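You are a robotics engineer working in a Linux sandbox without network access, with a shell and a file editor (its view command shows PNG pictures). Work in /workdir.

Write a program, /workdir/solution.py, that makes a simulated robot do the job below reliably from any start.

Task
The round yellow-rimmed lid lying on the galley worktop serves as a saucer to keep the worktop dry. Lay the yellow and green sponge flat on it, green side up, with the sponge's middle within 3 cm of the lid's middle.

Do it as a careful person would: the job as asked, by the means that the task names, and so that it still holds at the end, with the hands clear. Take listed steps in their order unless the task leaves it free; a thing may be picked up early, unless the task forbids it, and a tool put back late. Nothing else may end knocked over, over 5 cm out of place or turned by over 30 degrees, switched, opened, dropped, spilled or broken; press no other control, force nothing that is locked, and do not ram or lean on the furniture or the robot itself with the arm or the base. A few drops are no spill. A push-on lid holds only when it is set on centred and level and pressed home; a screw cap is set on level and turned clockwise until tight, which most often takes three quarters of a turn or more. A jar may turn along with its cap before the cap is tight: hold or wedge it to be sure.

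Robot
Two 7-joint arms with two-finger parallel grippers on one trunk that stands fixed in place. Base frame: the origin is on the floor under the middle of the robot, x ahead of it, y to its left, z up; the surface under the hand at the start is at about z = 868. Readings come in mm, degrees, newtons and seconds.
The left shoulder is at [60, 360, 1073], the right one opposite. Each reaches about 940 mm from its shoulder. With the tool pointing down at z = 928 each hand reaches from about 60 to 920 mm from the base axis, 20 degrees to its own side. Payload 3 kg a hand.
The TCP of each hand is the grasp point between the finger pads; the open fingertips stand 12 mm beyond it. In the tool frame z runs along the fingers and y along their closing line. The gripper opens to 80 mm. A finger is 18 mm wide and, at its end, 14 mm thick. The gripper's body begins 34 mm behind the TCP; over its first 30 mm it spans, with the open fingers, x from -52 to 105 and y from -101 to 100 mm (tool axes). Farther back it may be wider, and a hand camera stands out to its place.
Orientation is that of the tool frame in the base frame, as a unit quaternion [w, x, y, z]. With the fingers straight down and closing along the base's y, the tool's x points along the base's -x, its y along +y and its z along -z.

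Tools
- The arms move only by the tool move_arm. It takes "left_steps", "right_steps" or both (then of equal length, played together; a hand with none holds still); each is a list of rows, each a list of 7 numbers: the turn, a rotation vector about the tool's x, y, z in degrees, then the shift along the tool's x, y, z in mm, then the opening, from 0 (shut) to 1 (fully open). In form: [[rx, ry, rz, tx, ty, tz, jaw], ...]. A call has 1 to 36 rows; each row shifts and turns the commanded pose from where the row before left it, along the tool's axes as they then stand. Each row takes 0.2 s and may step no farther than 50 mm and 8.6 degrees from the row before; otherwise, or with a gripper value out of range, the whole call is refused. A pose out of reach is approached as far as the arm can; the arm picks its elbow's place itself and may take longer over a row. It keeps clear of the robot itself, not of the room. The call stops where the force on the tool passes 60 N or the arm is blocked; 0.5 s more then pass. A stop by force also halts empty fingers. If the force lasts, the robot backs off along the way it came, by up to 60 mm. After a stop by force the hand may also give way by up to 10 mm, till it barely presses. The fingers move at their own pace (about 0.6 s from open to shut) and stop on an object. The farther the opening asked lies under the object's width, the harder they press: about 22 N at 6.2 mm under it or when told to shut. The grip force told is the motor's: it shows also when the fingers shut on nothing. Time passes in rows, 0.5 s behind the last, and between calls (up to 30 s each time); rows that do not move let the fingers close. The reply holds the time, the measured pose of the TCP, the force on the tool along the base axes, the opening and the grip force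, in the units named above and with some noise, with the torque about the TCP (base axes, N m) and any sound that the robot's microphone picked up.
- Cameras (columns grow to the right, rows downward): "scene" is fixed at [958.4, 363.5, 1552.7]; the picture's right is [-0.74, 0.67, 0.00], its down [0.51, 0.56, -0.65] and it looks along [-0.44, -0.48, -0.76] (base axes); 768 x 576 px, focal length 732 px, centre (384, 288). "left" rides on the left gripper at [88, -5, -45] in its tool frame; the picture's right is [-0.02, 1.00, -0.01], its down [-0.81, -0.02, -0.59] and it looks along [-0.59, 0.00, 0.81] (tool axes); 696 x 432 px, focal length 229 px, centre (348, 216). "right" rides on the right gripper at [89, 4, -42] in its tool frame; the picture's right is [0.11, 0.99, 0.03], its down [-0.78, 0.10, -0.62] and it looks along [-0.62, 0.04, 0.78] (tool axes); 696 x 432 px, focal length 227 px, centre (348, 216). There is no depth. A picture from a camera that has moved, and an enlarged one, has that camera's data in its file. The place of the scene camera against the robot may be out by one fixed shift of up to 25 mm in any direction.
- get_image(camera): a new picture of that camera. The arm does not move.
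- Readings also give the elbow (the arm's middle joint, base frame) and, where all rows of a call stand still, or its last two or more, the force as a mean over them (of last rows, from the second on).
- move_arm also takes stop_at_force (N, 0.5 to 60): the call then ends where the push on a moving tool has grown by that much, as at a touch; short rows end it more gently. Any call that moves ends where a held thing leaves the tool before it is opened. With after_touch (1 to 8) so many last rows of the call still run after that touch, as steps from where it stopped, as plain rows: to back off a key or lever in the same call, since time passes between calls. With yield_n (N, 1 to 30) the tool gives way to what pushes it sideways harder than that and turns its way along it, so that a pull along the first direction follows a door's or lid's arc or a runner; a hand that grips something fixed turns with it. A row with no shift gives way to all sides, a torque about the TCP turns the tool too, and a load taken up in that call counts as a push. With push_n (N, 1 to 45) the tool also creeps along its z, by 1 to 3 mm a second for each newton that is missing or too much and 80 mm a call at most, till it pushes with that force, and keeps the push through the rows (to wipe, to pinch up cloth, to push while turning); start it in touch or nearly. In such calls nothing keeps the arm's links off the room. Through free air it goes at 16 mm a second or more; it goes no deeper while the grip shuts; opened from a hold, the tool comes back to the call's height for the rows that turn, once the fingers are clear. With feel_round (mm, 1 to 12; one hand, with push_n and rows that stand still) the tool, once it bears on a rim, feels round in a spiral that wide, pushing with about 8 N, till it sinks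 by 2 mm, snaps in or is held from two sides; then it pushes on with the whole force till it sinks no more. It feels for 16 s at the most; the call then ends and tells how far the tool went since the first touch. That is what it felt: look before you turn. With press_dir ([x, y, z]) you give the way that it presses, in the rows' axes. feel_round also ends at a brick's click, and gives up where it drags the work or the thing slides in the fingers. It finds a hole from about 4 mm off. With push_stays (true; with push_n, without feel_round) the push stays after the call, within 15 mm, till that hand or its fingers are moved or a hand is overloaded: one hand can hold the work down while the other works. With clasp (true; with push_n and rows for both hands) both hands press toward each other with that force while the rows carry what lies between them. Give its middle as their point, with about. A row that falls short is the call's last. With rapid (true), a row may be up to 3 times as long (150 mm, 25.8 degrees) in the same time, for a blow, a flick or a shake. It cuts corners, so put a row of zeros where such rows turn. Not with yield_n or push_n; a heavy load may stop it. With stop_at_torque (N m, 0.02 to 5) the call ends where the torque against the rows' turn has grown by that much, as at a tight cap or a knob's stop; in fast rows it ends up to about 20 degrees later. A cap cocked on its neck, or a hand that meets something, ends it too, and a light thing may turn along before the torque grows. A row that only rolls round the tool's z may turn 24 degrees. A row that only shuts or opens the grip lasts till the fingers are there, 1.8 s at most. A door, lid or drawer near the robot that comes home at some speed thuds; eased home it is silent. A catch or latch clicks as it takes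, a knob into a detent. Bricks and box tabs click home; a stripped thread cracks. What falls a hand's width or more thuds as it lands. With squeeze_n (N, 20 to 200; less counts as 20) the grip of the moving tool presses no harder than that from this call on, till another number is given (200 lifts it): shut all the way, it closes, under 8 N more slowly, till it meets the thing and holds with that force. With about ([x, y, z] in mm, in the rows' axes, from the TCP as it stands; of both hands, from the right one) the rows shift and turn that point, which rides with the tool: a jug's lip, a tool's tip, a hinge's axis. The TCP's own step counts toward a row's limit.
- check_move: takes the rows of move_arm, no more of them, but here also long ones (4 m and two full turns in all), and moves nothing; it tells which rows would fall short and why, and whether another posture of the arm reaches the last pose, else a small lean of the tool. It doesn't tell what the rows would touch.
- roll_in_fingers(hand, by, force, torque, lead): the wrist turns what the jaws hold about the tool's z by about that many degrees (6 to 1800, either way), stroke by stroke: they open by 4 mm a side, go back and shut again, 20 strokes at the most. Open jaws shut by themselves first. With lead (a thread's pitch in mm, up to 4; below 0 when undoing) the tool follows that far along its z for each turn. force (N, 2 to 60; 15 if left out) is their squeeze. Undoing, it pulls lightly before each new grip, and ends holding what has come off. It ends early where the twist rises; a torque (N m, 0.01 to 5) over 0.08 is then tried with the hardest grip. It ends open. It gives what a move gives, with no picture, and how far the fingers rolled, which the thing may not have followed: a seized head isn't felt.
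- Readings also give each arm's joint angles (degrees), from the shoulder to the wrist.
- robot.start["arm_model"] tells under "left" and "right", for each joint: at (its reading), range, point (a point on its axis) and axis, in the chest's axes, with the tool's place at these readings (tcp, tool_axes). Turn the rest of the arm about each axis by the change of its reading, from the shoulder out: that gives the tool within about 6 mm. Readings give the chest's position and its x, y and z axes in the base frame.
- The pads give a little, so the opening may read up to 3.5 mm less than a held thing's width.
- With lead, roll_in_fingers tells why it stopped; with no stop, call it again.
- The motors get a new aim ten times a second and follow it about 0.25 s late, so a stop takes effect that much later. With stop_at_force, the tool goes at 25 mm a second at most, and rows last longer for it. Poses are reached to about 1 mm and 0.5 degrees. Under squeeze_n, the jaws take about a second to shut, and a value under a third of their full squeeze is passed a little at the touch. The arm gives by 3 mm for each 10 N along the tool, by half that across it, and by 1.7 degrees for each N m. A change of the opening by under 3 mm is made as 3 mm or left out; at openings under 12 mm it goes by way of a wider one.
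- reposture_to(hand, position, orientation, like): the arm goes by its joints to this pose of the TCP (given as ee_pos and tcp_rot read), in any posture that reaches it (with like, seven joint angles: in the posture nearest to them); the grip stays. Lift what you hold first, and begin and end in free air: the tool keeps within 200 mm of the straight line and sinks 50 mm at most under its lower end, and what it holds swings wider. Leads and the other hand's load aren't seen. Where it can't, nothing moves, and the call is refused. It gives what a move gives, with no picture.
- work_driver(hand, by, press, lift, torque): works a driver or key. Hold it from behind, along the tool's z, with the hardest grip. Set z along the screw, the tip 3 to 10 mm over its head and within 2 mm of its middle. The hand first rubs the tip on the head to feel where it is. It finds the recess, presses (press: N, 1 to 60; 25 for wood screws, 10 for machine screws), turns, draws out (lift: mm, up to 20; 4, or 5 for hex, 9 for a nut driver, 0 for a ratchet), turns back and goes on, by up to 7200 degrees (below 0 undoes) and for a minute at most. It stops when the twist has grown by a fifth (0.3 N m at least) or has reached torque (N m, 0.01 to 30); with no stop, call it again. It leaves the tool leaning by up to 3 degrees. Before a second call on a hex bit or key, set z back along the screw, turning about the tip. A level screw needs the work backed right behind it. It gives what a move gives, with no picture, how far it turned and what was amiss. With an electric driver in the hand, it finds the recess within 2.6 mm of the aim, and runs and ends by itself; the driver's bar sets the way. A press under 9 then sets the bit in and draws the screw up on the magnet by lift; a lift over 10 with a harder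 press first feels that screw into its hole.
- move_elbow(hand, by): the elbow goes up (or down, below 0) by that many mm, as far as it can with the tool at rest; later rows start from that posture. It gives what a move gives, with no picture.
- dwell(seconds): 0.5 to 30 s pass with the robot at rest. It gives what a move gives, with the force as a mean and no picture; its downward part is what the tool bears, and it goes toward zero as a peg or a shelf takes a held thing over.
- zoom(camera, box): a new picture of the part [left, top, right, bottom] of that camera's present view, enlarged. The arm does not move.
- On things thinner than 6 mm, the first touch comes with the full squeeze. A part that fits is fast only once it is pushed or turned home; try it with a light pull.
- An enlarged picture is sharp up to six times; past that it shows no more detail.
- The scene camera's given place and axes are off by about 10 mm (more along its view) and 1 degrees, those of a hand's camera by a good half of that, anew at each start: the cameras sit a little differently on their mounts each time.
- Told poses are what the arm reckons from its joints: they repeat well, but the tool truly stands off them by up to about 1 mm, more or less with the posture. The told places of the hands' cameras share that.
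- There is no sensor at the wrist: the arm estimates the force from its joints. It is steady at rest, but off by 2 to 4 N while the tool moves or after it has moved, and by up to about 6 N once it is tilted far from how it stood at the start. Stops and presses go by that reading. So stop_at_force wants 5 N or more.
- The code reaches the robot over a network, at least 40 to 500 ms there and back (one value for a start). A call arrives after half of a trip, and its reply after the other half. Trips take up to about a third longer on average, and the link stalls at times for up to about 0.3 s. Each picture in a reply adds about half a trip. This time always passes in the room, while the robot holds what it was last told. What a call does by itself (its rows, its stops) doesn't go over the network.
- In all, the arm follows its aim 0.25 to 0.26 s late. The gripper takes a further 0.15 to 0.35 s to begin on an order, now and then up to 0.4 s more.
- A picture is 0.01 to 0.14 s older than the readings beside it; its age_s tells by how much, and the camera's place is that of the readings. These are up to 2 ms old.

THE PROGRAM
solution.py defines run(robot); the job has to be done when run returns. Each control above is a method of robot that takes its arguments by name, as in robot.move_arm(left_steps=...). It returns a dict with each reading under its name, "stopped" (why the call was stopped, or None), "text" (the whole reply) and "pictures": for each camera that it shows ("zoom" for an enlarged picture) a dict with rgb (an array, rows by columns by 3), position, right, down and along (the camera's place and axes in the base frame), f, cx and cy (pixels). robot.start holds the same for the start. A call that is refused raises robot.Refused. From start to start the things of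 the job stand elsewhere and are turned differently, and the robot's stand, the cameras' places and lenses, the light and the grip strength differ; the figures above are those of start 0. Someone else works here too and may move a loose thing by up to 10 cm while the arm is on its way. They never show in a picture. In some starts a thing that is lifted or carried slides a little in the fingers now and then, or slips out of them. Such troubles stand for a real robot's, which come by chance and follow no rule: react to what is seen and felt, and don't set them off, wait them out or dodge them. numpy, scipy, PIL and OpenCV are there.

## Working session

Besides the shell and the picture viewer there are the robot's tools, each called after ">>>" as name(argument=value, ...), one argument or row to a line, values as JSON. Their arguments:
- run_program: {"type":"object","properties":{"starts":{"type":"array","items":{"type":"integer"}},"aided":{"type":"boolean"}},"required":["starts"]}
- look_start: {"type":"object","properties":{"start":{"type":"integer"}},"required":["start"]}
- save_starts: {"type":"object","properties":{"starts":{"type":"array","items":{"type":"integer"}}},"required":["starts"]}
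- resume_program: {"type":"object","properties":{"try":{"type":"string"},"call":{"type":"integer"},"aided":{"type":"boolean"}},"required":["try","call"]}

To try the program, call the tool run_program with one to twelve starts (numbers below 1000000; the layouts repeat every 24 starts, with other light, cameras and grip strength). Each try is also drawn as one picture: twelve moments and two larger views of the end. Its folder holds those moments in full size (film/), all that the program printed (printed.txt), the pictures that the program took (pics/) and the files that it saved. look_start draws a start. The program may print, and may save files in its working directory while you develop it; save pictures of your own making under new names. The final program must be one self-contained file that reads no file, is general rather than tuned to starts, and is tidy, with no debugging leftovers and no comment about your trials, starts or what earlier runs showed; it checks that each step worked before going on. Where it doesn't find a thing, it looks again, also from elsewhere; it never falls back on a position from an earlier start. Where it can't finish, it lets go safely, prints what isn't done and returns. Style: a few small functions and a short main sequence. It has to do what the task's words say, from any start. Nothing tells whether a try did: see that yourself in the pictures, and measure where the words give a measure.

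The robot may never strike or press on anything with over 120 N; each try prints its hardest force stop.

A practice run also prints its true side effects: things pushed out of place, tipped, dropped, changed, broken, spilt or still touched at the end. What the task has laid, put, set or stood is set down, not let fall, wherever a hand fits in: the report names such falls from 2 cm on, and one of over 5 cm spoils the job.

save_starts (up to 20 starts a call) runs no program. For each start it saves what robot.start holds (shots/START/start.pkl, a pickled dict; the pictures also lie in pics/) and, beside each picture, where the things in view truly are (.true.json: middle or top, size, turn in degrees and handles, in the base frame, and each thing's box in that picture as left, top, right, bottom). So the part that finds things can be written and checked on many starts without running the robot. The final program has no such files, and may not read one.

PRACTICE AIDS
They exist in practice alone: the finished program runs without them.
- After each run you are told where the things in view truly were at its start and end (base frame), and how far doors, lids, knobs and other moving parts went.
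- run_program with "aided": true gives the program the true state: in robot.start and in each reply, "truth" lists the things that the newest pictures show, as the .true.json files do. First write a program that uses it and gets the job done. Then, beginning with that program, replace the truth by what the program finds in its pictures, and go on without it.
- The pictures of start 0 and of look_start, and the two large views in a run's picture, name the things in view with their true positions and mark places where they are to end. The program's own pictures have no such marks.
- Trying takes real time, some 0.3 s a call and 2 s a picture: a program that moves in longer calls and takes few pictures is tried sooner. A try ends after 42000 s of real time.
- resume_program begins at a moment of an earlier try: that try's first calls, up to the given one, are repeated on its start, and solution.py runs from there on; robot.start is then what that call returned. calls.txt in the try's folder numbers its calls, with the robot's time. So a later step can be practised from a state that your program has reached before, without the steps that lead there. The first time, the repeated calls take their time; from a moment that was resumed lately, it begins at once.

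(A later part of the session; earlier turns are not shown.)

```bash
cd /workdir && cat core.py
```

```text
"""Lay the sponge, green side up, on the middle of the yellow-rimmed lid.

Lengths are in mm, angles in degrees. Places on level planes are complex numbers x + iy.
"""
from collections import namedtuple
from contextlib import suppress
from itertools import product

import cv2
import numpy as np
from scipy.ndimage import binary_dilation, binary_opening, distance_transform_edt
from scipy.optimize import least_squares
from scipy.spatial.transform import Rotation

ATTEMPTS = 8
NEAR_ENOUGH = 18        # measured distance of the two middles that counts as done
OPENING = 80
SQUEEZE = 0.68          # finger gap as a share of the sponge's width
GRIP_DEPTH = 5          # TCP below the middle of the green layer
LIFT = 38               # carries the sponge clear of the lid's rim
TRAVEL_HEIGHT = 320     # TCP above the worktop, clear of what stands on it
VIEWING = 75            # the hand looks at the sponge from this far back
STRETCH = 712           # usable distance from shoulder to wrist
TURNING = 480           # the hand turns this far from the shoulder
LOOKOUTS = [(470, 300, 0), (620, 200, 70), (480, 190, 40), (620, 320, 60)]   # ahead, aside, higher
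CELL = 5
GRID = np.add.outer(np.arange(300, 1250, CELL), 1j * np.arange(-800, 800, CELL))

# Balls that cover the hand, its camera and the wrist: x, y, z in tool axes, and radius.
HAND = np.array([[0, -72, -65, 34], [0, 72, -65, 34], [0, 0, -65, 54], [88, 0, -45, 24],
                 [0, -48, 0, 14], [0, 48, 0, 14], [0, 0, -130, 70], [0, 0, -220, 60]])
# Ways to hold the sponge, plainest first: the tool's lean, and how far behind the middle it grips.
HOLDS = [(0, 0), (10, 0), (16, 8), (19, 20), (-15, -8), (-30, -18), (-40, -24), (-47, -28)]
SKEWS = (0, -10, 10)    # how far the fingers may stand askew to the sponge as they take it

# heading: the level direction that the hand camera faces; lean: how far the fingers point that way.
Pose = namedtuple("Pose", "place z heading lean")
Lid = namedtuple("Lid", "place z radius")                       # z: half way up its rim
Sponge = namedtuple("Sponge", "place z heading length width")   # z: middle of the green layer
Scene = namedtuple("Scene", "worktop lid sponge bare room")
Plan = namedtuple("Plan", "arm heading lean behind skew spot")  # spot: None for the lid


class Setback(Exception):
    """A step did not work out; the job has to be looked at anew."""


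# ---------------------------------------------------------------- geometry

def point(thing):
    return np.array([thing.place.real, thing.place.imag, thing.z])


def pairs(places):
    return np.c_[places.real, places.imag].astype(np.float32)


def direction(heading):
    return np.exp(1j * np.radians(heading))


def nearest_turn(angle, to, period):
    return to + (angle - to + period / 2) % period - period / 2


def tool_axes(pose):
    return Rotation.from_euler("ZY", [pose.heading, 180 - pose.lean], degrees=True).as_matrix()


def raised(pose, by):
    return pose._replace(z=pose.z + by)


def drawn_back(pose, by):
    x, y, z = point(pose) - by * tool_axes(pose)[:, 2]
    return pose._replace(place=complex(x, y), z=z)


def between(start, end, count):
    return [Pose(*(a + (b - a) * k / count for a, b in zip(start, end))) for k in range(1, count + 1)]


def rows(start, end, gap, step, turn):
    """Rows that lead from one pose to the other in steps no larger than those given."""
    swing = np.hypot(end.heading - start.heading, end.lean - start.lean)
    count = int(max(np.linalg.norm(point(end) - point(start)) / step, swing / turn)) + 1
    poses = [start] + between(start, end, count)
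    return [[*Rotation.from_matrix(tool_axes(a).T @ tool_axes(b)).as_rotvec(degrees=True).tolist(),
             *((point(b) - point(a)) @ tool_axes(a)).tolist(), float(gap / OPENING)]
            for a, b in zip(poses, poses[1:])]


def meeting_height(sightings):
    """The height at which the lines of sight of (view, thing) pairs come nearest to each other."""
    eyes = np.array([view.eye for view, _ in sightings])
    rays = np.array([point(thing) for _, thing in sightings]) - eyes
    slopes = rays[:, :2] / rays[:, 2:]
    feet = eyes[:, :2] - slopes * eyes[:, 2:]
    slopes -= slopes.mean(0)
    return -np.sum(slopes * feet) / np.sum(slopes ** 2)


# ---------------------------------------------------------------- seeing

class View:
    """One picture, freed of its colour cast, with its camera."""

    def __init__(self, picture):
        self.eye = np.array(picture["position"], float)
        self.axes = np.array([picture[k] for k in ("right", "down", "along")], float)
        self.f = picture["f"]
        self.centre = np.array([picture["cx"], picture["cy"]]) - 0.5
        rgb = cv2.GaussianBlur(picture["rgb"].astype(np.float32) + 1, (0, 0), 0.8)
        self.grey = rgb.mean(2)
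        self.rgb = rgb / np.median((rgb / self.grey[..., None])[self.grey >= np.median(self.grey)], 0)
        self.hue, self.saturation, _ = cv2.split(cv2.cvtColor(self.rgb / 255, cv2.COLOR_RGB2HSV))

    def coloured(self, hues, saturation):
        return (self.hue > hues[0]) & (self.hue < hues[1]) & (self.saturation > saturation)

    def rays(self, pixels):
        return np.c_[(pixels - self.centre) / self.f, np.ones(len(pixels))] @ self.axes

    def on_plane(self, pixels, z):
        rays = self.rays(pixels)
        points = self.eye + rays * (z - self.eye[2]) / np.minimum(rays[:, 2:], -0.02)
        return points[:, 0] + 1j * points[:, 1]

    def pixels(self, places, z):
        local = (np.stack([places.real, places.imag, np.full(places.shape, z)], -1) - self.eye) @ self.axes.T
        return np.rint(local[..., :2] * self.f / np.maximum(local[..., 2:], 1) + self.centre).astype(np.int32)

    def sample(self, mask, places, z):
        """The mask's values where these places show; False outside the picture."""
        column, row = np.moveaxis(np.clip(self.pixels(places, z), -1, mask.shape[::-1]) + 1, -1, 0)
        return np.pad(mask, 1)[row, column]


def outlines(mask, least_area):
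    """The outer outlines of the mask's larger patches."""
    cross = cv2.getStructuringElement(cv2.MORPH_CROSS, (3, 3))
    mask = cv2.morphologyEx(mask.astype(np.uint8), cv2.MORPH_OPEN, cross)
    found = cv2.findContours(mask, cv2.RETR_LIST, cv2.CHAIN_APPROX_NONE)[0]
    return [c[:, 0] for c in found if -cv2.contourArea(c, oriented=True) > least_area]


def silhouette(view, sponge, margin):
    """The pixels that the sponge covers, its yellow sides included."""
    corner = complex(sponge.length / 2 + margin, sponge.width / 2 + margin)
    corners = sponge.place + direction(sponge.heading) * np.outer([1, -1], [corner, corner.conjugate()]).ravel()
    box = np.vstack([view.pixels(corners, z) for z in (sponge.z, sponge.z - 0.42 * sponge.width)])
    return cv2.fillConvexPoly(np.zeros(view.grey.shape, np.uint8), cv2.convexHull(box), 1) > 0


def circles_along(edge, radii):
    """Middles and radii of circles that follow stretches of a closed outline."""
    n = len(edge)
    first = np.arange(0, n, max(1, n // 60))[:, None]
    a, b, c = (edge[(first + k * n // np.array([3, 5, 8, 14])) % n].ravel() for k in range(3))
    w = (c - b) / (a - b + 1e-6)
    inward = (a - b) * (w - abs(w) ** 2) / (2j * w.imag + 1e-9)
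    sizes = np.clip(abs(inward), *radii)
    return b + sizes * direction(np.angle(inward, deg=True)), sizes


def fit_circle(edge, middle, radius, radii):
    """Refine a circle on those points of the outlines that lie near it."""
    for _ in range(4):
        near = edge[abs(abs(edge - middle) - radius) < 0.1 * radius] - middle
        x, y, radius = least_squares(lambda c: abs(near - complex(*c[:2])) - c[2], [0, 0, radius], loss="soft_l1",
                                     bounds=([-15, -15, radii[0]], [15, 15, radii[1]])).x
        middle += complex(x, y)
    return middle, radius


def see_lid(view, z, radii, least_share, sponge=None):
    """The yellow and orange ring, taken to lie at height z, if that share of it shows."""
    warm = view.coloured((5, 80), 0.37)
    if sponge:
        warm &= ~silhouette(view, sponge, 0)
    edges = [view.on_plane(outline, z) for outline in outlines(warm, 25)]
    if not edges:
        return None
    middles, sizes = map(np.concatenate, zip(*(circles_along(edge, radii) for edge in edges)))
    spokes = sizes[:, None] * direction(np.arange(0, 360, 7.5))
    bands = [view.sample(mask, middles[:, None] + k * spokes, z)
             for mask, k in ((~warm, 0.58), (warm, 0.88), (~warm, 1.12))]
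    shares = np.all(bands, 0).mean(1)
    best = shares.argmax()
    if shares[best] < least_share:
        return None
    middle, radius = fit_circle(np.concatenate(edges), middles[best], sizes[best], radii)
    return Lid(middle, z, radius)


def see_sponge(view, z):
    """The green oblong of a sponge's size, taken to lie at height z, if it shows whole."""
    sponge, least_fill = None, 0.8
    for outline in outlines(view.coloured((95, 178), 0.17), 80):
        edge = pairs(view.on_plane(outline, z))
        middle, (length, width), heading = cv2.minAreaRect(edge)
        if length < width:
            length, width, heading = width, length, heading + 90
        if 62 < length < 145 and 40 < width < 98 and cv2.contourArea(edge) > least_fill * length * width:
            least_fill = cv2.contourArea(edge) / (length * width)
            sponge = Sponge(complex(*middle), z, heading, length, width)
    return sponge


def see_camera_error(view, tool, gap):
    """How far a hand camera sits off its told place (tool axes), judged by the dark finger pads."""
    axes = tool_axes(tool)
    told = (view.eye - point(tool)) @ axes
    contrast = cv2.morphologyEx(np.log(view.grey), cv2.MORPH_GRADIENT, np.ones((5, 5)))
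    pads, sharpest = {}, {True: 0.2, False: 0.2}
    for outline in (o for level in np.geomspace(15, 120, 22) for o in outlines(view.grey < level, 300)):
        rays = view.rays(outline) @ axes
        slopes = rays[:, 1:] / np.maximum(-rays[:, :1], 0.1)
        y, z = (told[1:] + slopes * told[0]).T
        column, row = outline[outline[:, 1] < len(contrast) - 1].T
        least_length = 10 if len(row) == len(outline) else 4    # the picture's edge may cut a pad short
        side, sharpness = y.mean() > 0, np.percentile(contrast[row, column], 35)
        solid = cv2.contourArea(outline) > 0.94 * cv2.contourArea(cv2.convexHull(outline))
        placed = 22 < abs(y.mean()) < 72 and -12 < z.max() < 48
        sized = 12 < np.ptp(y) < 30 and least_length < np.ptp(z) < 35
        if solid and placed and sized and sharpness > sharpest[side]:
            pads[side], sharpest[side] = slopes, sharpness
    tips = [slopes[:, 1].max() for slopes in pads.values()]
    if len(pads) < 2 or np.ptp(tips) > 0.05:
        return None
    # The pads' far inner edges lie at x = -9, the near edges of their tips at x = 9, z = 12.
    inner = pads[True][:, 0].min()
    depth = gap / (inner - pads[False][:, 0].max())
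    return np.array([depth - 9, gap / 2 - inner * depth, 12 - np.mean(tips) * (depth - 18)]) - told


def see_bare_worktop(view, worktop, lid, sponge):
    """The cells of GRID that show smooth worktop round the lid and the sponge, or these two."""
    shade = np.log(cv2.GaussianBlur(view.rgb, (0, 0), 1) + 20)
    edges = np.hypot(*np.gradient(shade, axis=(0, 1))).max(2) > 0.028
    plain = cv2.dilate(edges.astype(np.uint8), np.ones((3, 3))) == 0
    smooth = view.sample(plain | silhouette(view, sponge, 22), GRID, worktop)
    smooth |= abs(GRID - lid.place) < lid.radius + 25
    patches = cv2.connectedComponents((distance_transform_edt(smooth, CELL) > 35).astype(np.uint8))[1]
    ours = patches[(abs(GRID - lid.place) < 20) | (abs(GRID - sponge.place) < 20)]
    return distance_transform_edt(~np.isin(patches, ours[ours > 0]), CELL) <= 40


def map_worktop(views, lid, sponge):
    """The scene, with each cell's distance from the bare worktop's bounds and from what stands on it."""
    worktop = lid.z - rim_height(lid) / 2
    bare = np.any([see_bare_worktop(view, worktop, lid, sponge) for view in views], 0)
    whole = np.zeros(GRID.shape, np.uint8)
    cv2.fillConvexPoly(whole, cv2.convexHull(cv2.findNonZero(bare.astype(np.uint8))), 1)
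    beyond_front_edge = np.cumsum(distance_transform_edt(whole, CELL) > 25, 0) > 0
    with_side_walls = binary_dilation(beyond_front_edge, np.ones((1, 41)))
    taken = binary_opening(with_side_walls & ~bare, np.ones((5, 5)))
    return Scene(worktop, lid, sponge, distance_transform_edt(bare, CELL), distance_transform_edt(~taken, CELL))


def rim_height(lid):
    return 0.16 * lid.radius


def support(lid, place):
    """How far above the worktop a thing rests at this place."""
    return rim_height(lid) if abs(place - lid.place) < lid.radius else 0


def measure_lid(views, guess):
    """The lid with its height, if two or more views show most of it."""
    sightings = [(view, lid) for view in views if (lid := see_lid(view, guess, (35, 95), 0.65))]
    if len(sightings) < 2:
        return None
    return see_lid(sightings[0][0], meeting_height(sightings), (45, 75), 0.6)


def see_known_lid(view, lid, sponge=None):
    """Find a lid of known height and size, which may be moved or partly covered."""
    play = 0.1 if view.eye[2] - lid.z < 200 else 0.001      # from close by, its size tells its distance
    seen = see_lid(view, lid.z, lid.radius * np.array([1 - play, 1 + play]), 0.3, sponge)
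    eye = complex(*view.eye[:2])
    return seen and lid._replace(place=eye + (seen.place - eye) * lid.radius / seen.radius)


def see_both(view, lid):
    """The lid and the sponge, which lies on the worktop or on the lid, if one view shows both."""
    sponge = see_sponge(view, lid.z + 0.39 * lid.radius)
    lid = sponge and see_known_lid(view, lid, sponge)
    sponge = lid and see_sponge(view, sponge.z + support(lid, sponge.place))
    return sponge and (lid, sponge)


# ---------------------------------------------------------------- moving

class Arm:
    """One arm with its gripper and its hand camera."""

    def __init__(self, robot, name):
        self.robot, self.name, self.reading = robot, name, robot.start
        model = robot.start["arm_model"][name]
        self.shoulder = robot.start["chest position"] + model["point"][0] @ np.array(robot.start["chest axes"])
        self.swing_sense, self.roll_sense = np.sign([model["axis"][0][2], model["axis"][6][2]])
        self.roll_range = np.sort(self.roll_sense * np.array(model["range"][6]))
        self.gap, self.loaded = OPENING, False
        self.camera_errors = []
        self.corrected(robot.start)

    def read(self, what):
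        return self.reading[f"{self.name}_{what}"]

    def axes(self):
        return Rotation.from_quat(np.roll(self.read("tcp_rot"), -1)).as_matrix()

    def pose(self):
        (x, y, z), axes = self.read("ee_pos"), self.axes()
        roughly = self.bearing(complex(x, y)) + self.roll_sense * self.read("joint angles")[6]
        heading = nearest_turn(np.degrees(np.arctan2(-axes[0, 1], axes[1, 1])), roughly, 360)
< truncated lines 320-358 >
...                                     orientation=orientation.tolist(), like=upright.tolist())
        if not self.is_at(goal):
            self.move(goal)

    def set_gap(self, gap):
        self.gap, self.loaded = gap, False
        self.play([[0, 0, 0, 0, 0, 0, float(gap / OPENING)]])
        self.reading = self.robot.dwell(seconds=0.5)

    def pinches(self):
        return self.read("grip_force") > 1.5

    def look(self):
        return self.corrected(self.robot.get_image(camera=self.name))

    def corrected(self, reply):
        """The hand camera's view, its place corrected by how the open fingers show in it."""
        view, tool = View(reply["pictures"][self.name]), self.pose()
        error = see_camera_error(view, tool, self.read("finger_gap")) if self.gap == OPENING else None
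        if error is not None:
            self.camera_errors.append(error)
        if self.camera_errors:
            view.eye += tool_axes(tool) @ np.median(self.camera_errors, 0)
        return view

    def bearing(self, place):
        return np.angle(place - complex(*self.shoulder[:2]), deg=True)

    def stretch(self, pose):
        """Distance from shoulder to wrist, which lies 207 behind the TCP and 88 off the tool's axis."""
        along = tool_axes(pose)[:, 2]
        span = point(pose) - 207 * along - self.shoulder
        return np.hypot(span @ along, np.linalg.norm(np.cross(span, along)) - 88)

    def within_reach(self, pose):
        """The pose, drawn toward the shoulder as far as that is needed."""
        inward = -5 * direction(self.bearing(pose.place))
        nearer = (pose._replace(place=pose.place + k * inward) for k in range(100))
        return next((p for p in nearer if self.stretch(p) <= STRETCH), pose)

    def may_reach(self, pose):
        roll = pose.heading - self.bearing(pose.place)
        return self.roll_range[0] + 5 < roll < self.roll_range[1] - 5 and self.stretch(pose) <= STRETCH

    def can_follow(self, poses):
        steps = [row for a, b in zip([self.pose()] + poses, poses) for row in rows(a, b, self.gap, 250, 60)]
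        return "fall short" not in self.robot.check_move(**{f"{self.name}_steps": steps})["text"]

    def lookout(self, z, where=LOOKOUTS[0]):
        """A pose out of the other arm's way, from which the fingers hide none of the worktop."""
        side, (ahead, aside, higher) = np.sign(self.shoulder[1]), where
        return Pose(complex(ahead, side * aside), z + higher, -15 * side, 15)

    def way_to(self, pose, worktop):
        """The way to a pose: turn near the shoulder, reach out high up, come down."""
        high = self.within_reach(pose._replace(z=worktop + TRAVEL_HEIGHT))
        near = complex(*self.shoulder[:2]) + TURNING * direction(self.bearing(pose.place))
        return [high._replace(place=near, lean=0), high, pose]

    def standing_back(self, pose):
        return self.within_reach(drawn_back(pose, VIEWING))


# ---------------------------------------------------------------- planning

def clearance(scene, poses):
    """The least level distance of the hand, at these poses, from what else stands on the worktop."""
    balls = np.array([point(pose) + HAND[:, :3] @ tool_axes(pose).T for pose in poses])
    cells = np.rint((balls[..., :2] - pairs(GRID[0, :1])) / CELL).astype(int)
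    cells = np.clip(cells, 0, np.array(GRID.shape) - 1)
    return (scene.room[cells[..., 0], cells[..., 1]] - HAND[:, 3]).min()


def crowding(scene, poses):
    room = clearance(scene, poses)
    return np.inf if room < 0 else max(0, 60 - room) ** 2 / 10


def strain(arm, pose):
    return max(0, arm.stretch(pose) - STRETCH + 25)


def beside(arm, scene, pose, by):
    """The pose shifted along the fingers' closing line, to the side with more room and reach."""
    sides = [pose._replace(place=pose.place + side * by * direction(pose.heading)) for side in (1j, -1j)]
    return arm.within_reach(max(sides, key=lambda p: min(clearance(scene, [p]), 80) - strain(arm, p) / 2))


def approach(arm, scene, aim):
    """The way to two places, side by side, from which the hand camera measures the sponge."""
    front = arm.standing_back(aim)
    return arm.way_to(beside(arm, scene, front, 60), scene.worktop) + [front]


def effort(arm, scene, aim):
    """A rating of the way to a pose at the sponge: small if plain, roomy and well in reach."""
    _, high, side, front = approach(arm, scene, aim)
    way = between(high, side, 2) + [front] + between(front, aim, 2)
    return crowding(scene, way) + strain(arm, aim) + 1.5 * abs(aim.lean) + abs(aim.heading) / 5


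def grip_pose(sponge, plan):
    heading = nearest_turn(sponge.heading, plan.heading, 180)
    return Pose(sponge.place - plan.behind * direction(heading), sponge.z - GRIP_DEPTH, heading + plan.skew, plan.lean)


def set_downs(scene, plan, grip):
    """Rated poses that lay the sponge flat on the plan's spot or on the lid, best first."""
    spot = scene.lid.place if plan.spot is None else plan.spot
    rise = support(scene.lid, spot) - support(scene.lid, scene.sponge.place)
    rated = []
    for heading in grip.heading + np.arange(-120, 121, 15):
        pose = Pose(spot - plan.behind * direction(heading), grip.z + rise, heading, grip.lean)
        way = between(raised(grip, LIFT), pose._replace(z=grip.z + LIFT), 5)
        if all(map(plan.arm.may_reach, [pose] + way)):
            rated.append((crowding(scene, way) + strain(plan.arm, pose) + abs(heading - grip.heading) / 10, pose))
    return sorted((r for r in rated if np.isfinite(r[0])), key=lambda r: r[0])


def best_possible(rated):
    """Of (rating, arm, poses, choice) entries, the best choice whose poses the arm can follow."""
    ranked = sorted((r for r in rated if np.isfinite(r[0])), key=lambda r: r[0])
    return next((choice for _, arm, poses, choice in ranked[:20] if arm.can_follow(poses)), None)


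def plan_carry(arms, scene, spot):
    """The plainest and roomiest way for one arm to carry the sponge to the spot, if there is any."""
    rated = []
    for arm, half_turns, (lean, behind), skew in product(arms, range(-2, 3), HOLDS, SKEWS):
        plan = Plan(arm, scene.sponge.heading + 180 * half_turns, lean, behind, skew, spot)
        grip = grip_pose(scene.sponge, plan)
        if arm.may_reach(grip) and arm.may_reach(raised(grip, LIFT)):
            rating = effort(arm, scene, grip) + 6 * abs(skew)
            way = approach(arm, scene, grip) + [grip, raised(grip, LIFT)]
            rated += [(rating + more, arm, way + [raised(pose, LIFT), pose], plan)
                      for more, pose in set_downs(scene, plan, grip)[:1]]
    return best_possible(rated)


def handy_spot(arms, scene, within):
    """The bare, roomy place near the sponge that these arms reach best, if not where it lies."""
    far = np.max([abs(GRID - complex(*arm.shoulder[:2])) for arm in arms], 0) + 2 * np.maximum(0, 180 - scene.room)
    away = abs(GRID - scene.sponge.place)
    good = (scene.bare > 70) & (abs(GRID - scene.lid.place) > scene.lid.radius + 70) & (away > 30) & (away < within)
    if not good.any():
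        raise Setback("there is no free place to move the sponge to")
    return GRID[good][far[good].argmin()]


def plan_pull(arms, scene):
    """An arm, the pose in which its fingertips dent the sponge, and a shift to a handier place."""
    arm = min(arms, key=lambda a: abs(scene.sponge.place - complex(*a.shoulder[:2])))
    shift = handy_spot([arm], scene, 70) - scene.sponge.place
    rated = []
    for heading, lean, lead in product(range(-240, 241, 10), (0, -25, -40, -52), (-8, 6, 20)):
        touch = Pose(scene.sponge.place + lead * shift / abs(shift), scene.sponge.z + 9, heading, lean)
        way = [raised(touch, LIFT), touch, touch._replace(place=touch.place + shift)]
        if all(map(arm.may_reach, way)):
            rating = effort(arm, scene, touch) + crowding(scene, way) + 20 * lead   # led by its front, it may tip
            rated.append((rating, arm, approach(arm, scene, touch) + way, (arm, touch, shift)))
    return best_possible(rated)


# ---------------------------------------------------------------- the job

def calibrate(arm, height):
    """Look from one place after another till the finger pads have stood out against what is behind."""
    for where in LOOKOUTS:
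        if not arm.camera_errors:
            arm.move(arm.lookout(height, where))
            arm.look()


def survey(arms, height, lid):
    """Find lid and sponge from the lookouts, or from other places if they do not show there."""
    for arm in arms:
        calibrate(arm, height)
    views, guess = [], height - TRAVEL_HEIGHT
    for where in LOOKOUTS:
        for arm in arms:
            arm.move(arm.lookout(height, where))
        earlier, views = views, [arm.look() for arm in arms]
        lid = measure_lid(views, guess) or lid or measure_lid(views + earlier, guess)
        sightings = [both for view in views if lid and (both := see_both(view, lid))]
        if sightings and all(abs(seen[0].place - seen[-1].place) < 35 for seen in zip(*sightings)):
            means = (seen[0]._replace(place=np.mean([s.place for s in seen])) for seen in zip(*sightings))
            return map_worktop(views, *means)
    raise Setback("no sponge with its green side up is in sight" if lid else "the lid is not in sight")


def measure_sponge(arm, scene, aim):
    """Bring the hand before the sponge and find its place and height from two close views."""
    turned, high, *stops = approach(arm, scene, aim)
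    arm.swing_to(turned)
    arm.move(high)
    sightings = []
    for pose in stops:
        arm.move(pose)
        view = arm.look()
        seen = see_sponge(view, scene.sponge.z)
        if not seen or abs(seen.place - scene.sponge.place) > 30:
            raise Setback("the sponge is not where it was")
        sightings.append((view, seen))
    z = meeting_height(sightings)
    if not arm.camera_errors:       # an unchecked camera is off mostly along its view
        for view, _ in sightings:
            view.eye += view.axes[2] * (scene.sponge.z - z) / view.axes[2, 2]
        z = scene.sponge.z
    first, second = (see_sponge(view, z) for view, _ in sightings)
    if abs(z - scene.sponge.z) > 25 or not (first and second) or abs(first.place - second.place) > 5:
        raise Setback("two views of the sponge disagree")
    return second


def pick_up(scene, plan):
    """Take the sponge across its width; give the pose in which it was taken."""
    arm = plan.arm
    sponge = measure_sponge(arm, scene, grip_pose(scene.sponge, plan))
    grip = grip_pose(sponge, plan)
    arm.move(drawn_back(grip, 40))
    arm.move(grip, 5, stop_at_force=9)
    arm.set_gap(SQUEEZE * sponge.width)
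    if not arm.pinches():
        raise Setback("the fingers missed the sponge")
    arm.loaded = True
    return grip


def find_lid_again(arms, arm, scene):
    """The lid as either hand sees it, or from a step aside; if it stays hidden, as last seen."""
    for watcher in sorted(arms, key=lambda a: a is not arm):
        if lid := see_known_lid(watcher.look(), scene.lid):
            return lid
    arm.move(beside(arm, scene, arm.pose(), 90), 20)
    return see_known_lid(arm.look(), scene.lid) or scene.lid


def carry(arms, scene, plan, grip):
    """Bring the sponge over its spot, following the lid if it has moved; give the pose to lay it in."""
    arm = plan.arm
    arm.move(raised(grip, LIFT), 10)
    for tolerance in (12, 15, 20, 25):
        here = arm.pose()._replace(z=grip.z, lean=grip.lean)
        pose = best_possible((rating, arm, [raised(p, LIFT), p], p) for rating, p in set_downs(scene, plan, here))
        if pose is None:
            raise Setback("this arm has no clear way to the lid")
        over = pose._replace(z=grip.z + LIFT)
        arm.move(over, 20)
        lid = find_lid_again(arms, arm, scene) if plan.spot is None else scene.lid
        if abs(lid.place - scene.lid.place) < tolerance:
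            arm.move(over, 20)
            return pose
        scene = scene._replace(lid=lid)
    raise Setback("the views of the lid disagree")


def lay_down(arm, pose):
    """Lower the sponge till it rests, and let go; an early touch has to be felt twice."""
    for _ in range(2):
        if arm.pose().z > pose.z + 5:
            arm.play(rows(arm.pose(), raised(pose, -2), arm.gap, 4, 8), stop_at_force=8)
    arm.set_gap(OPENING)


def transfer(arms, scene, plan):
    """Carry the plan out; a sponge that cannot be delivered is laid back where it was."""
    arm = plan.arm
    grip = pick_up(scene, plan)
    try:
        lay_down(arm, carry(arms, scene, plan, grip))
    finally:
        if arm.loaded and arm.pinches():
            arm.move(raised(grip, LIFT), 20)
            lay_down(arm, grip)


def pull(scene, arm, touch, shift):
    """Slide the sponge under the fingertips to where it can be gripped."""
    sponge = measure_sponge(arm, scene, touch)
    touch = raised(touch._replace(place=touch.place + sponge.place - scene.sponge.place), sponge.z - scene.sponge.z)
    arm.set_gap(24)
    arm.move(arm.within_reach(raised(touch, LIFT)))
    arm.move(arm.within_reach(touch), 5, stop_at_force=25)
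    arm.move(touch._replace(place=touch.place + shift), 5, stop_at_force=25)
    arm.move(raised(arm.pose(), LIFT))


def withdraw(arm, worktop):
    """Open the fingers and take a lowered hand up and back, clear of everything."""
    if arm.gap < OPENING:
        arm.set_gap(OPENING)
    if arm.pose().z < worktop + 200:
        for pose in reversed(arm.way_to(arm.standing_back(arm.pose()), worktop)):
            arm.move(pose)
        arm.swing_to(arm.lookout(worktop + TRAVEL_HEIGHT))


def advance(arms, scene):
    """Lay the sponge on the lid; failing that, bring it to where an arm can do so next."""
    try:
        if plan := plan_carry(arms, scene, None) or plan_carry(arms, scene, handy_spot(arms, scene, np.inf)):
            transfer(arms, scene, plan)
        elif stroke := plan_pull(arms, scene):
            pull(scene, *stroke)
        else:
            raise Setback("no arm has a clear way to the sponge")
    finally:
        for arm in arms:
            withdraw(arm, scene.worktop)


def run(robot):
    arms = [Arm(robot, "left"), Arm(robot, "right")]
    height, lid = max(arm.pose().z for arm in arms) + 50, None
    for attempts_left in range(ATTEMPTS, -1, -1):
        try:
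            scene = survey(arms, height, lid)
            height, lid = scene.worktop + TRAVEL_HEIGHT, scene.lid
            off = abs(scene.sponge.place - lid.place)
            if off < NEAR_ENOUGH:
                print(f"Done: the sponge lies green side up on the lid, {off:.0f} mm from its middle.")
                return
            if attempts_left:
                advance(arms, scene)
        except (Setback, robot.Refused) as trouble:
            print(f"Setback: {trouble}.")
    print("Not done: the sponge is not seen lying green side up on the middle of the lid.")
```

```bash
cd /workdir && ls runs/014_start22; cat runs/014_start22/printed.txt; cat runs/014_start22/log.txt | head -150
```

```text
calls.txt
film
film.png
log.txt
map1.png
map2.png
map3.png
map4.png
map5.png
map6.png
map7.png
pics
printed.txt
scene1.pkl
scene2.pkl
scene3.pkl
scene4.pkl
scene5.pkl
scene6.pkl
scene7.pkl
solution.py
fault AG
fault by (80-25j)
fault by (10-65j)
Setback: the right arm stopped in row 3 (right hand): the force on the tool changed by as much as was asked; the commanded pose now lies on the row's line, as far along as the tool got.
Setback: the right arm stopped in row 3 (right hand): the force on the tool changed by as much as was asked; the commanded pose now lies on the row's line, as far along as the tool got.
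Setback: the right arm stopped in row 4 (right hand): the force on the tool changed by as much as was asked; the commanded pose now lies on the row's line, as far along as the tool got.
Setback: the right arm stopped in row 4 (right hand): the force on the tool changed by as much as was asked; the commanded pose now lies on the row's line, as far along as the tool got.
Done: the sponge lies green side up on the lid, 9 mm from its middle.
see_camera_error [-2.1  0.1 11. ]
see_camera_error [-5.7 -2.2  9.6]
mv 1.7 l [470, 300, 1239] gap 79.9 0.1 Fz -0.2 j [11, -35, -2, 132, 0, 68, -7] el [-53, 384, 1379]  
mv 4.0 r [471, -300, 1239] gap 79.9 0.1 Fz -0.9 j [7, -35, 0, 132, 2, 68, -8] el [-53, -373, 1379]  
see_camera_error [-4.7 -1.7 13. ]
see_camera_error [-5.9 -2.5  9.2]
see_known_lid Lid(738.0-113.4j,968.2,65.4)true [741.0, -114.0, 964.0] 
see_known_lid Lid(741.0-113.8j,968.2,65.4)true [741.0, -114.0, 964.0] 
survey 962.9 Lid(739.5-113.6j,968.2,65.4) true [741.0, -114.0, 964.0]  Sponge(805.9+101.1j,993.7,137.1,102.0,66.2) true [808.0, 100.0, 976.0] 993.0
FAULT A
by (80-25j)
plan_carry Plan(left,-222.9,-47.0,-28.0,10.0,None)
mvJ 9.6 l [505, 181, 1283] gap 79.9 0.1 Fz 0.4 j [33, -13, -9, 102, -2, 91, -189] el [73, 367, 1399]  
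mv 11.7 l [707, 100, 1282] gap 79.9 0.1 Fz 0.5 j [32, 2, -12, 103, 18, 30, -203] el [149, 323, 1385]  
mv 13.8 l [706, 99, 1041] gap 79.9 0.0 Fz 1.1 j [-13, 20, 37, 121, 4, -4, -200] el [239, 351, 1346]  
see_camera_error [-4.9 -1.6 12.4]
mv 14.9 l [740, 150, 1040] gap 79.9 0.0 Fz -0.1 j [-27, 26, 45, 118, -9, -1, -197] el [257, 395, 1331]  
see_camera_error [-4.9 -1.  12.6]
measure_sponge Sponge(810.4+99.3j,985.3,137.2,105.1,72.1)true [808.0, 100.0, 976.0] 993.0
mv 16.0 l [765, 134, 1007] gap 79.9 0.1 Fz 1.7 j [-18, 33, 36, 111, -19, -2, -187] el [290, 384, 1303]  
mv 18.2 l [790, 118, 980] gap 79.9 0.0 Fz 2.4 j [-12, 38, 31, 104, -20, -2, -186] el [315, 370, 1276]  
mv 19.9 l [790, 119, 980] gap 49.9 6.6 Fz 4.1 j [-12, 38, 31, 104, -20, -2, -186] el [315, 370, 1276]   |sponge->[810, 102, 976]
mv 22.5 l [790, 118, 1019] gap 49.9 5.7 Fz 0.5 j [-15, 36, 36, 104, -20, 2, -186] el [303, 377, 1291]   |sponge->[810, 101, 1013]
mv 25.5 l [802, -118, 1018] gap 49.9 6.3 Fz 1.5 j [10, 56, 34, 66, -23, 19, -190] el [349, 262, 1190]   |sponge->[817, -139, 1012]
see_known_lid Nonetrue [741.0, -114.0, 964.0] 
see_camera_error [-6.1 -2.6  9.8]
see_known_lid Lid(741.4-114.3j,968.2,65.4)true [741.0, -114.0, 964.0] 
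mv 27.5 l [722, -93, 1019] gap 49.9 6.2 Fz 1.2 j [4, 41, 33, 94, -25, 6, -182] el [314, 295, 1268]   |sponge->[738, -114, 1013]
see_known_lid Nonetrue [741.0, -114.0, 964.0] 
see_camera_error [-5.7 -3.   9.4]
see_known_lid Lid(739.5-113.7j,968.2,65.4)true [741.0, -114.0, 964.0] 
mv 28.5 l [723, -94, 1018] gap 49.9 6.4 Fz 1.7 j [4, 41, 33, 94, -25, 6, -182] el [315, 295, 1267]  
carry Pose(722.6-93.6j,990.7,-227.8,-47.0)
FAULT G
by (10-65j)
mv 29.5 l [732, -159, 1018] gap 49.9 6.3 Fz 1.9 j [14, 48, 29, 80, -26, 11, -178] el [323, 251, 1233]   |sponge->[747, -180, 1013]
mv 31.7 l [732, -158, 990] gap 49.9 6.4 Fz 3.8 j [15, 50, 27, 80, -28, 8, -177] el [329, 247, 1220]   |sponge->[747, -180, 986]
mv 32.9 l [732, -158, 988] gap 79.9 0.0 Fz 1.6 j [15, 50, 27, 80, -28, 8, -177] el [329, 247, 1220]   |sponge->[748, -183, 985]
mv 35.2 l [695, -117, 1040] gap 79.9 0.0 Fz 1.5 j [8, 36, 31, 97, -24, 6, -178] el [296, 283, 1285]  
mv 37.2 l [696, -117, 1282] gap 79.9 0.1 Fz 1.3 j [3, 27, 43, 77, -15, 36, -185] el [255, 294, 1326]  
mv 39.7 l [444, 72, 1284] gap 79.9 0.1 Fz 0.8 j [-12, -18, 40, 101, 11, 93, -200] el [36, 301, 1393]  
mvJ 44.9 l [471, 300, 1283] gap 79.9 0.1 Fz 0.8 j [-3, -34, 7, 124, 7, 75, -12] el [-50, 344, 1380]  
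mv 45.7 l [470, 300, 1282] gap 79.9 0.0 Fz 1.8 j [-3, -34, 7, 124, 7, 75, -12] el [-50, 344, 1380]  
mv 47.5 r [469, -301, 1284] gap 79.9 0.0 Fz 1.0 j [7, -34, 0, 124, 2, 75, -8] el [-48, -372, 1381]  
see_camera_error [-5.1 -0.9 12.7]
see_camera_error [-5.4 -2.8  8.8]
see_known_lid Lid(740.4-114.9j,968.2,65.4)true [741.0, -114.0, 964.0] 
survey 962.9 Lid(740.4-114.9j,968.2,65.4) true [741.0, -114.0, 964.0]  Sponge(755.4-200.5j,993.7,24.5,72.3,64.0) true [748.0, -183.0, 985.0] 1011.0
plan_carry Plan(right,204.5,10.0,0.0,10.0,None)
mvJ 53.2 r [517, -213, 1283] gap 79.9 0.1 Fz 0.7 j [24, -13, -6, 102, -1, 91, -196] el [71, -364, 1399]  
mv 55.4 r [645, -172, 1283] gap 79.9 0.0 Fz -0.8 j [22, 26, -6, 48, 0, 115, -198] el [261, -287, 1319]  
mv 58.1 r [733, -143, 1063] gap 79.9 0.1 Fz 1.0 j [20, 39, -3, 61, -1, 89, -196] el [307, -273, 1268]  
see_camera_error None
mv 59.4 r [766, -193, 1063] gap 79.9 0.0 Fz 0.8 j [16, 46, -3, 50, -1, 94, -201] el [333, -286, 1236]  
see_camera_error None
measure_sponge Sponge(745.7-184.6j,998.2,129.6,109.1,73.1)true [748.0, -183.0, 985.0] 1011.0
mv 62.1 r [751, -189, 1033] gap 79.9 0.1 Fz -0.7 j [20, 37, -12, 70, 15, 80, -133] el [305, -289, 1277]   |mug->[707, -278, 1010]
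mv 63.4 r [750, -188, 1029] gap 79.9 0.0 Fz 2.4 j [20, 37, -12, 70, 15, 80, -133] el [305, -289, 1277] stopped in row 3 (right hand): the force on the tool changed by as much as was asked; the commanded pose now lies on the row's line, as far along as the tool got 
mv 64.5 r [760, -197, 1103] gap 79.9 0.1 Fz 0.9 j [17, 40, -11, 56, 14, 92, -132] el [317, -298, 1265]  
mv 66.3 r [677, -216, 1283] gap 79.9 0.1 Fz 1.0 j [16, 27, -9, 48, 12, 112, -129] el [273, -315, 1316]  
mv 68.0 r [527, -251, 1282] gap 79.9 0.0 Fz -0.5 j [25, -13, -10, 102, -2, 91, -124] el [72, -370, 1399]  
mvJ 71.6 r [470, -300, 1284] gap 79.9 0.2 Fz -0.4 j [-2, -34, 7, 124, 7, 75, -12] el [-50, -346, 1380]  
mv 72.3 l [469, 300, 1282] gap 79.9 0.1 Fz 0.9 j [-3, -34, 7, 124, 7, 75, -12] el [-50, 344, 1380]  
mv 73.1 r [470, -300, 1283] gap 79.9 0.0 Fz -0.5 j [-2, -34, 7, 124, 7, 75, -12] el [-50, -347, 1380]  
see_camera_error [-4.9 -1.1 12.5]
see_camera_error [-5.7 -2.2  9.7]
see_known_lid Lid(740.2-114.7j,968.2,65.4)true [741.0, -114.0, 964.0] 
survey 962.9 Lid(740.2-114.7j,968.2,65.4) true [741.0, -114.0, 964.0]  Sponge(755.5-201.2j,993.7,24.9,71.7,65.7) true [748.0, -183.0, 985.0] 1011.0
plan_carry Plan(right,204.9,10.0,0.0,10.0,None)
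mvJ 78.8 r [517, -213, 1283] gap 79.9 0.0 Fz -0.6 j [24, -13, -5, 102, -1, 91, -196] el [72, -363, 1399]  
mv 80.5 r [651, -170, 1284] gap 79.9 0.0 Fz 1.1 j [22, 29, -5, 43, -1, 117, -198] el [273, -284, 1308]  
mv 82.7 r [732, -145, 1062] gap 79.9 0.1 Fz 0.9 j [20, 38, -2, 62, -1, 89, -197] el [306, -274, 1269]  
see_camera_error None
mv 83.8 r [766, -193, 1063] gap 79.9 0.1 Fz -0.5 j [16, 45, -3, 51, -2, 94, -201] el [333, -288, 1237]  
see_camera_error None
measure_sponge Sponge(745.2-183.7j,999.6,129.3,109.8,73.8)true [748.0, -183.0, 985.0] 1011.0
mv 86.7 r [751, -189, 1033] gap 79.9 0.1 Fz -0.5 j [20, 37, -12, 70, 15, 80, -133] el [305, -289, 1277]  
mv 87.9 r [750, -188, 1030] gap 79.9 0.0 Fz 1.4 j [20, 37, -12, 71, 15, 80, -133] el [305, -289, 1277] stopped in row 3 (right hand): the force on the tool changed by as much as was asked; the commanded pose now lies on the row's line, as far along as the tool got 
mv 89.1 r [760, -196, 1103] gap 79.9 0.0 Fz -1.6 j [17, 40, -11, 55, 14, 92, -131] el [317, -297, 1265]  
mv 90.9 r [676, -216, 1283] gap 79.9 0.0 Fz 0.5 j [16, 27, -10, 48, 13, 111, -128] el [272, -314, 1317]  
mv 92.5 r [527, -250, 1282] gap 79.9 0.0 Fz 0.5 j [26, -13, -11, 102, -2, 91, -124] el [72, -371, 1399]  
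mvJ 95.9 r [470, -300, 1284] gap 79.9 0.0 Fz 1.0 j [-2, -34, 6, 124, 6, 75, -12] el [-51, -348, 1380]  
mv 96.7 l [471, 299, 1283] gap 79.9 0.1 Fz 0.8 j [-3, -34, 7, 124, 7, 75, -12] el [-49, 344, 1381]  
mv 97.5 r [470, -300, 1283] gap 79.9 0.0 Fz 0.4 j [-1, -34, 6, 124, 6, 75, -12] el [-50, -348, 1380]  
see_camera_error [-4.8 -1.3 12.8]
see_camera_error [-6.  -2.6  9.9]
see_known_lid Lid(740.2-114.6j,968.2,65.4)true [741.0, -114.0, 964.0] 
survey 962.9 Lid(740.2-114.6j,968.2,65.4) true [741.0, -114.0, 964.0]  Sponge(755.8-200.4j,993.7,24.6,71.1,64.7) true [748.0, -183.0, 985.0] 1011.0
plan_carry Plan(right,204.6,10.0,0.0,10.0,None)
mvJ 103.1 r [517, -212, 1284] gap 79.9 0.1 Fz 0.4 j [24, -13, -5, 102, -1, 91, -196] el [72, -363, 1399]  
mv 104.7 r [647, -172, 1282] gap 79.9 0.1 Fz 0.1 j [22, 27, -6, 48, 0, 115, -198] el [263, -287, 1318]  
mv 106.8 r [732, -144, 1063] gap 79.9 0.2 Fz -0.4 j [20, 39, -3, 62, -1, 90, -196] el [307, -273, 1268]  
see_camera_error None
mv 108.2 r [766, -193, 1062] gap 79.9 0.0 Fz 1.8 j [16, 45, -3, 51, -2, 94, -201] el [333, -287, 1237]  
see_camera_error None
measure_sponge Sponge(743.8-184.2j,997.9,129.6,110.8,74.2)true [748.0, -183.0, 985.0] 1011.0
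mv 111.0 r [749, -189, 1033] gap 79.9 0.0 Fz 1.3 j [20, 37, -12, 70, 15, 80, -133] el [304, -289, 1278]  
mv 112.3 r [748, -188, 1029] gap 79.9 0.1 Fz 2.8 j [20, 37, -12, 71, 14, 80, -133] el [304, -288, 1278] stopped in row 4 (right hand): the force on the tool changed by as much as was asked; the commanded pose now lies on the row's line, as far along as the tool got 
mv 113.5 r [759, -197, 1103] gap 79.9 0.0 Fz -0.1 j [17, 39, -11, 56, 15, 92, -132] el [315, -298, 1268]  
mv 115.2 r [679, -215, 1284] gap 79.9 0.0 Fz 0.6 j [16, 28, -10, 46, 12, 112, -128] el [276, -313, 1314]  
mv 117.6 r [528, -250, 1282] gap 79.9 0.2 Fz 0.2 j [26, -13, -10, 102, -2, 91, -124] el [73, -370, 1399]  
mvJ 121.8 r [470, -300, 1282] gap 79.9 0.0 Fz 2.2 j [-2, -34, 6, 125, 7, 75, -12] el [-51, -347, 1380]  
mv 122.5 l [469, 300, 1284] gap 79.9 0.0 Fz -0.1 j [-3, -34, 7, 124, 7, 76, -12] el [-50, 344, 1380]  
mv 123.3 r [470, -300, 1284] gap 79.9 0.1 Fz 0.3 j [-2, -34, 6, 124, 7, 75, -12] el [-50, -347, 1380]  
see_camera_error [-4.9 -1.  12.6]
see_camera_error [-5.6 -2.3  9.5]
see_known_lid Lid(740.0-114.8j,968.2,65.4)true [741.0, -114.0, 964.0] 
see_known_lid Lid(742.2-114.6j,968.2,65.4)true [741.0, -114.0, 964.0] 
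survey 962.9 Lid(741.1-114.7j,968.2,65.4) true [741.0, -114.0, 964.0]  Sponge(757.7-189.8j,993.7,25.7,70.5,67.5) true [748.0, -183.0, 985.0] 1011.0
plan_carry Plan(right,205.7,10.0,0.0,10.0,None)
mvJ 129.0 r [515, -207, 1283] gap 79.9 0.1 Fz -0.6 j [26, -13, -6, 102, -2, 91, -196] el [72, -365, 1399]  
mv 130.7 r [648, -162, 1283] gap 79.9 0.0 Fz 1.4 j [24, 29, -7, 44, 0, 116, -198] el [270, -280, 1310]  
mv 132.8 r [733, -134, 1061] gap 79.9 0.0 Fz 0.2 j [22, 40, -4, 60, 0, 90, -197] el [309, -267, 1263]  
see_camera_error None
mv 133.9 r [768, -182, 1063] gap 79.9 0.1 Fz 1.2 j [17, 47, -4, 47, -1, 95, -202] el [337, -281, 1228]  
see_camera_error None
measure_sponge Sponge(747.0-181.3j,1001.4,130.5,106.7,71.4)true [748.0, -183.0, 985.0] 1011.0
mv 136.6 r [752, -186, 1034] gap 79.9 0.0 Fz 2.7 j [20, 38, -12, 68, 15, 82, -134] el [308, -287, 1273]  
mv 138.0 r [752, -185, 1029] gap 79.9 0.0 Fz 3.9 j [20, 38, -12, 69, 15, 81, -134] el [309, -287, 1272] stopped in row 4 (right hand): the force on the tool changed by as much as was asked; the commanded pose now lies on the row's line, as far along as the tool got  |mug->[700, -279, 1010]
mv 139.2 r [762, -193, 1102] gap 79.9 0.0 Fz 2.4 j [17, 41, -11, 53, 14, 93, -132] el [321, -296, 1258]  
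mv 141.0 r [680, -213, 1283] gap 79.9 0.0 Fz 1.4 j [15, 31, -10, 42, 13, 114, -129] el [286, -312, 1303]  
mv 142.8 r [527, -249, 1284] gap 79.9 0.0 Fz 0.5 j [26, -13, -11, 102, -3, 91, -125] el [72, -372, 1399]  
mvJ 146.2 r [470, -300, 1283] gap 79.9 0.1 Fz 0.0 j [-2, -34, 7, 124, 7, 75, -12] el [-50, -346, 1380]  
mv 147.1 l [470, 300, 1283] gap 79.9 0.1 Fz 0.0 j [-3, -34, 7, 124, 7, 75, -12] el [-49, 344, 1380]  
mv 147.9 r [470, -300, 1283] gap 79.9 0.0 Fz 0.0 j [-2, -34, 7, 124, 7, 75, -12] el [-50, -346, 1380]  
see_camera_error [-4.8 -1.2 12.7]
see_camera_error [-5.7 -2.2  9.6]
see_known_lid Lid(740.0-115.0j,968.2,65.4)true [741.0, -114.0, 964.0] 
survey 962.9 Lid(740.0-115.0j,968.2,65.4) true [741.0, -114.0, 964.0]  Sponge(756.0-201.4j,993.7,117.8,69.6,68.4) true [748.0, -183.0, 985.0] 1011.0
plan_carry Plan(right,117.8,-47.0,-28.0,-10.0,None)
mvJ 151.1 r [513, -201, 1283] gap 79.9 0.2 Fz 2.0 j [17, -13, 2, 102, 0, 91, -89] el [68, -354, 1399]  
mv 152.9 r [701, -136, 1286] gap 79.9 0.1 Fz 0.7 j [31, 35, 6, 45, -51, 109, -86] el [270, -227, 1284]  
mv 155.2 r [785, -106, 1037] gap 79.9 0.1 Fz -0.6 j [29, 56, 4, 44, -49, 93, -73] el [327, -206, 1181]  
see_camera_error [-6.  -2.4  9.9]
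mv 157.2 r [727, -124, 1040] gap 79.9 0.0 Fz 1.8 j [29, 38, 4, 74, -48, 86, -64] el [284, -232, 1273]  
see_camera_error None
measure_sponge Sponge(746.8-184.5j,1000.0,121.6,95.3,71.6)true [748.0, -183.0, 985.0] 1011.0
mv 158.8 r [721, -134, 1022] gap 79.9 0.0 Fz -1.2 j [27, 34, 4, 82, -50, 79, -64] el [275, -242, 1288]  
mv 161.0 r [731, -161, 995] gap 79.9 0.1 Fz -0.1 j [25, 35, 3, 85, -50, 74, -63] el [283, -251, 1286]  
mv 162.4 r [731, -160, 996] gap 41.5 7.6 Fz 2.5 j [25, 35, 3, 85, -50, 75, -63] el [282, -251, 1286] stopped in row 1 (right hand): the held thing left the tool; the commanded pose is now the measured one  |sponge->[745, -185, 985] |lid->[740, -117, 964]
mv 164.0 r [730, -160, 1000] gap 49.9 6.3 Fz -1.1 j [25, 34, 3, 85, -50, 75, -64] el [281, -251, 1287] stopped in row 1 (right hand): the held thing left the tool; the commanded pose is now the measured one  |sponge->[745, -184, 988]
mv 165.4 r [732, -161, 1033] gap 50.2 5.6 Fz -0.7 j [25, 32, 3, 84, -50, 77, -66] el [275, -254, 1295]   |sponge->[746, -185, 1021]
mv 166.9 r [730, -89, 1032] gap 49.9 5.7 Fz 1.7 j [31, 41, 4, 70, -49, 85, -66] el [288, -217, 1259]   |sponge->[744, -113, 1020]
see_known_lid Nonetrue [740.0, -116.0, 964.0] 
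see_camera_error [-4.5 -1.4 12.3]
see_known_lid Lid(737.6-117.1j,968.2,65.4)true [740.0, -116.0, 964.0] 
mv 168.0 r [730, -89, 1034] gap 49.9 5.9 Fz 0.8 j [30, 41, 4, 70, -48, 85, -66] el [288, -219, 1260]  
carry Pose(729.7-89.0j,1005.5,111.7,-47.0)
mv 170.2 r [730, -89, 1003] gap 49.9 5.8 Fz 1.0 j [30, 42, 4, 72, -49, 82, -64] el [292, -217, 1254]   |sponge->[744, -114, 992] |lid->[741, -119, 964]
mv 171.3 r [730, -89, 1003] gap 79.9 0.1 Fz 0.9 j [30, 42, 4, 72, -49, 82, -64] el [291, -217, 1254]   |sponge->[743, -112, 986]
```

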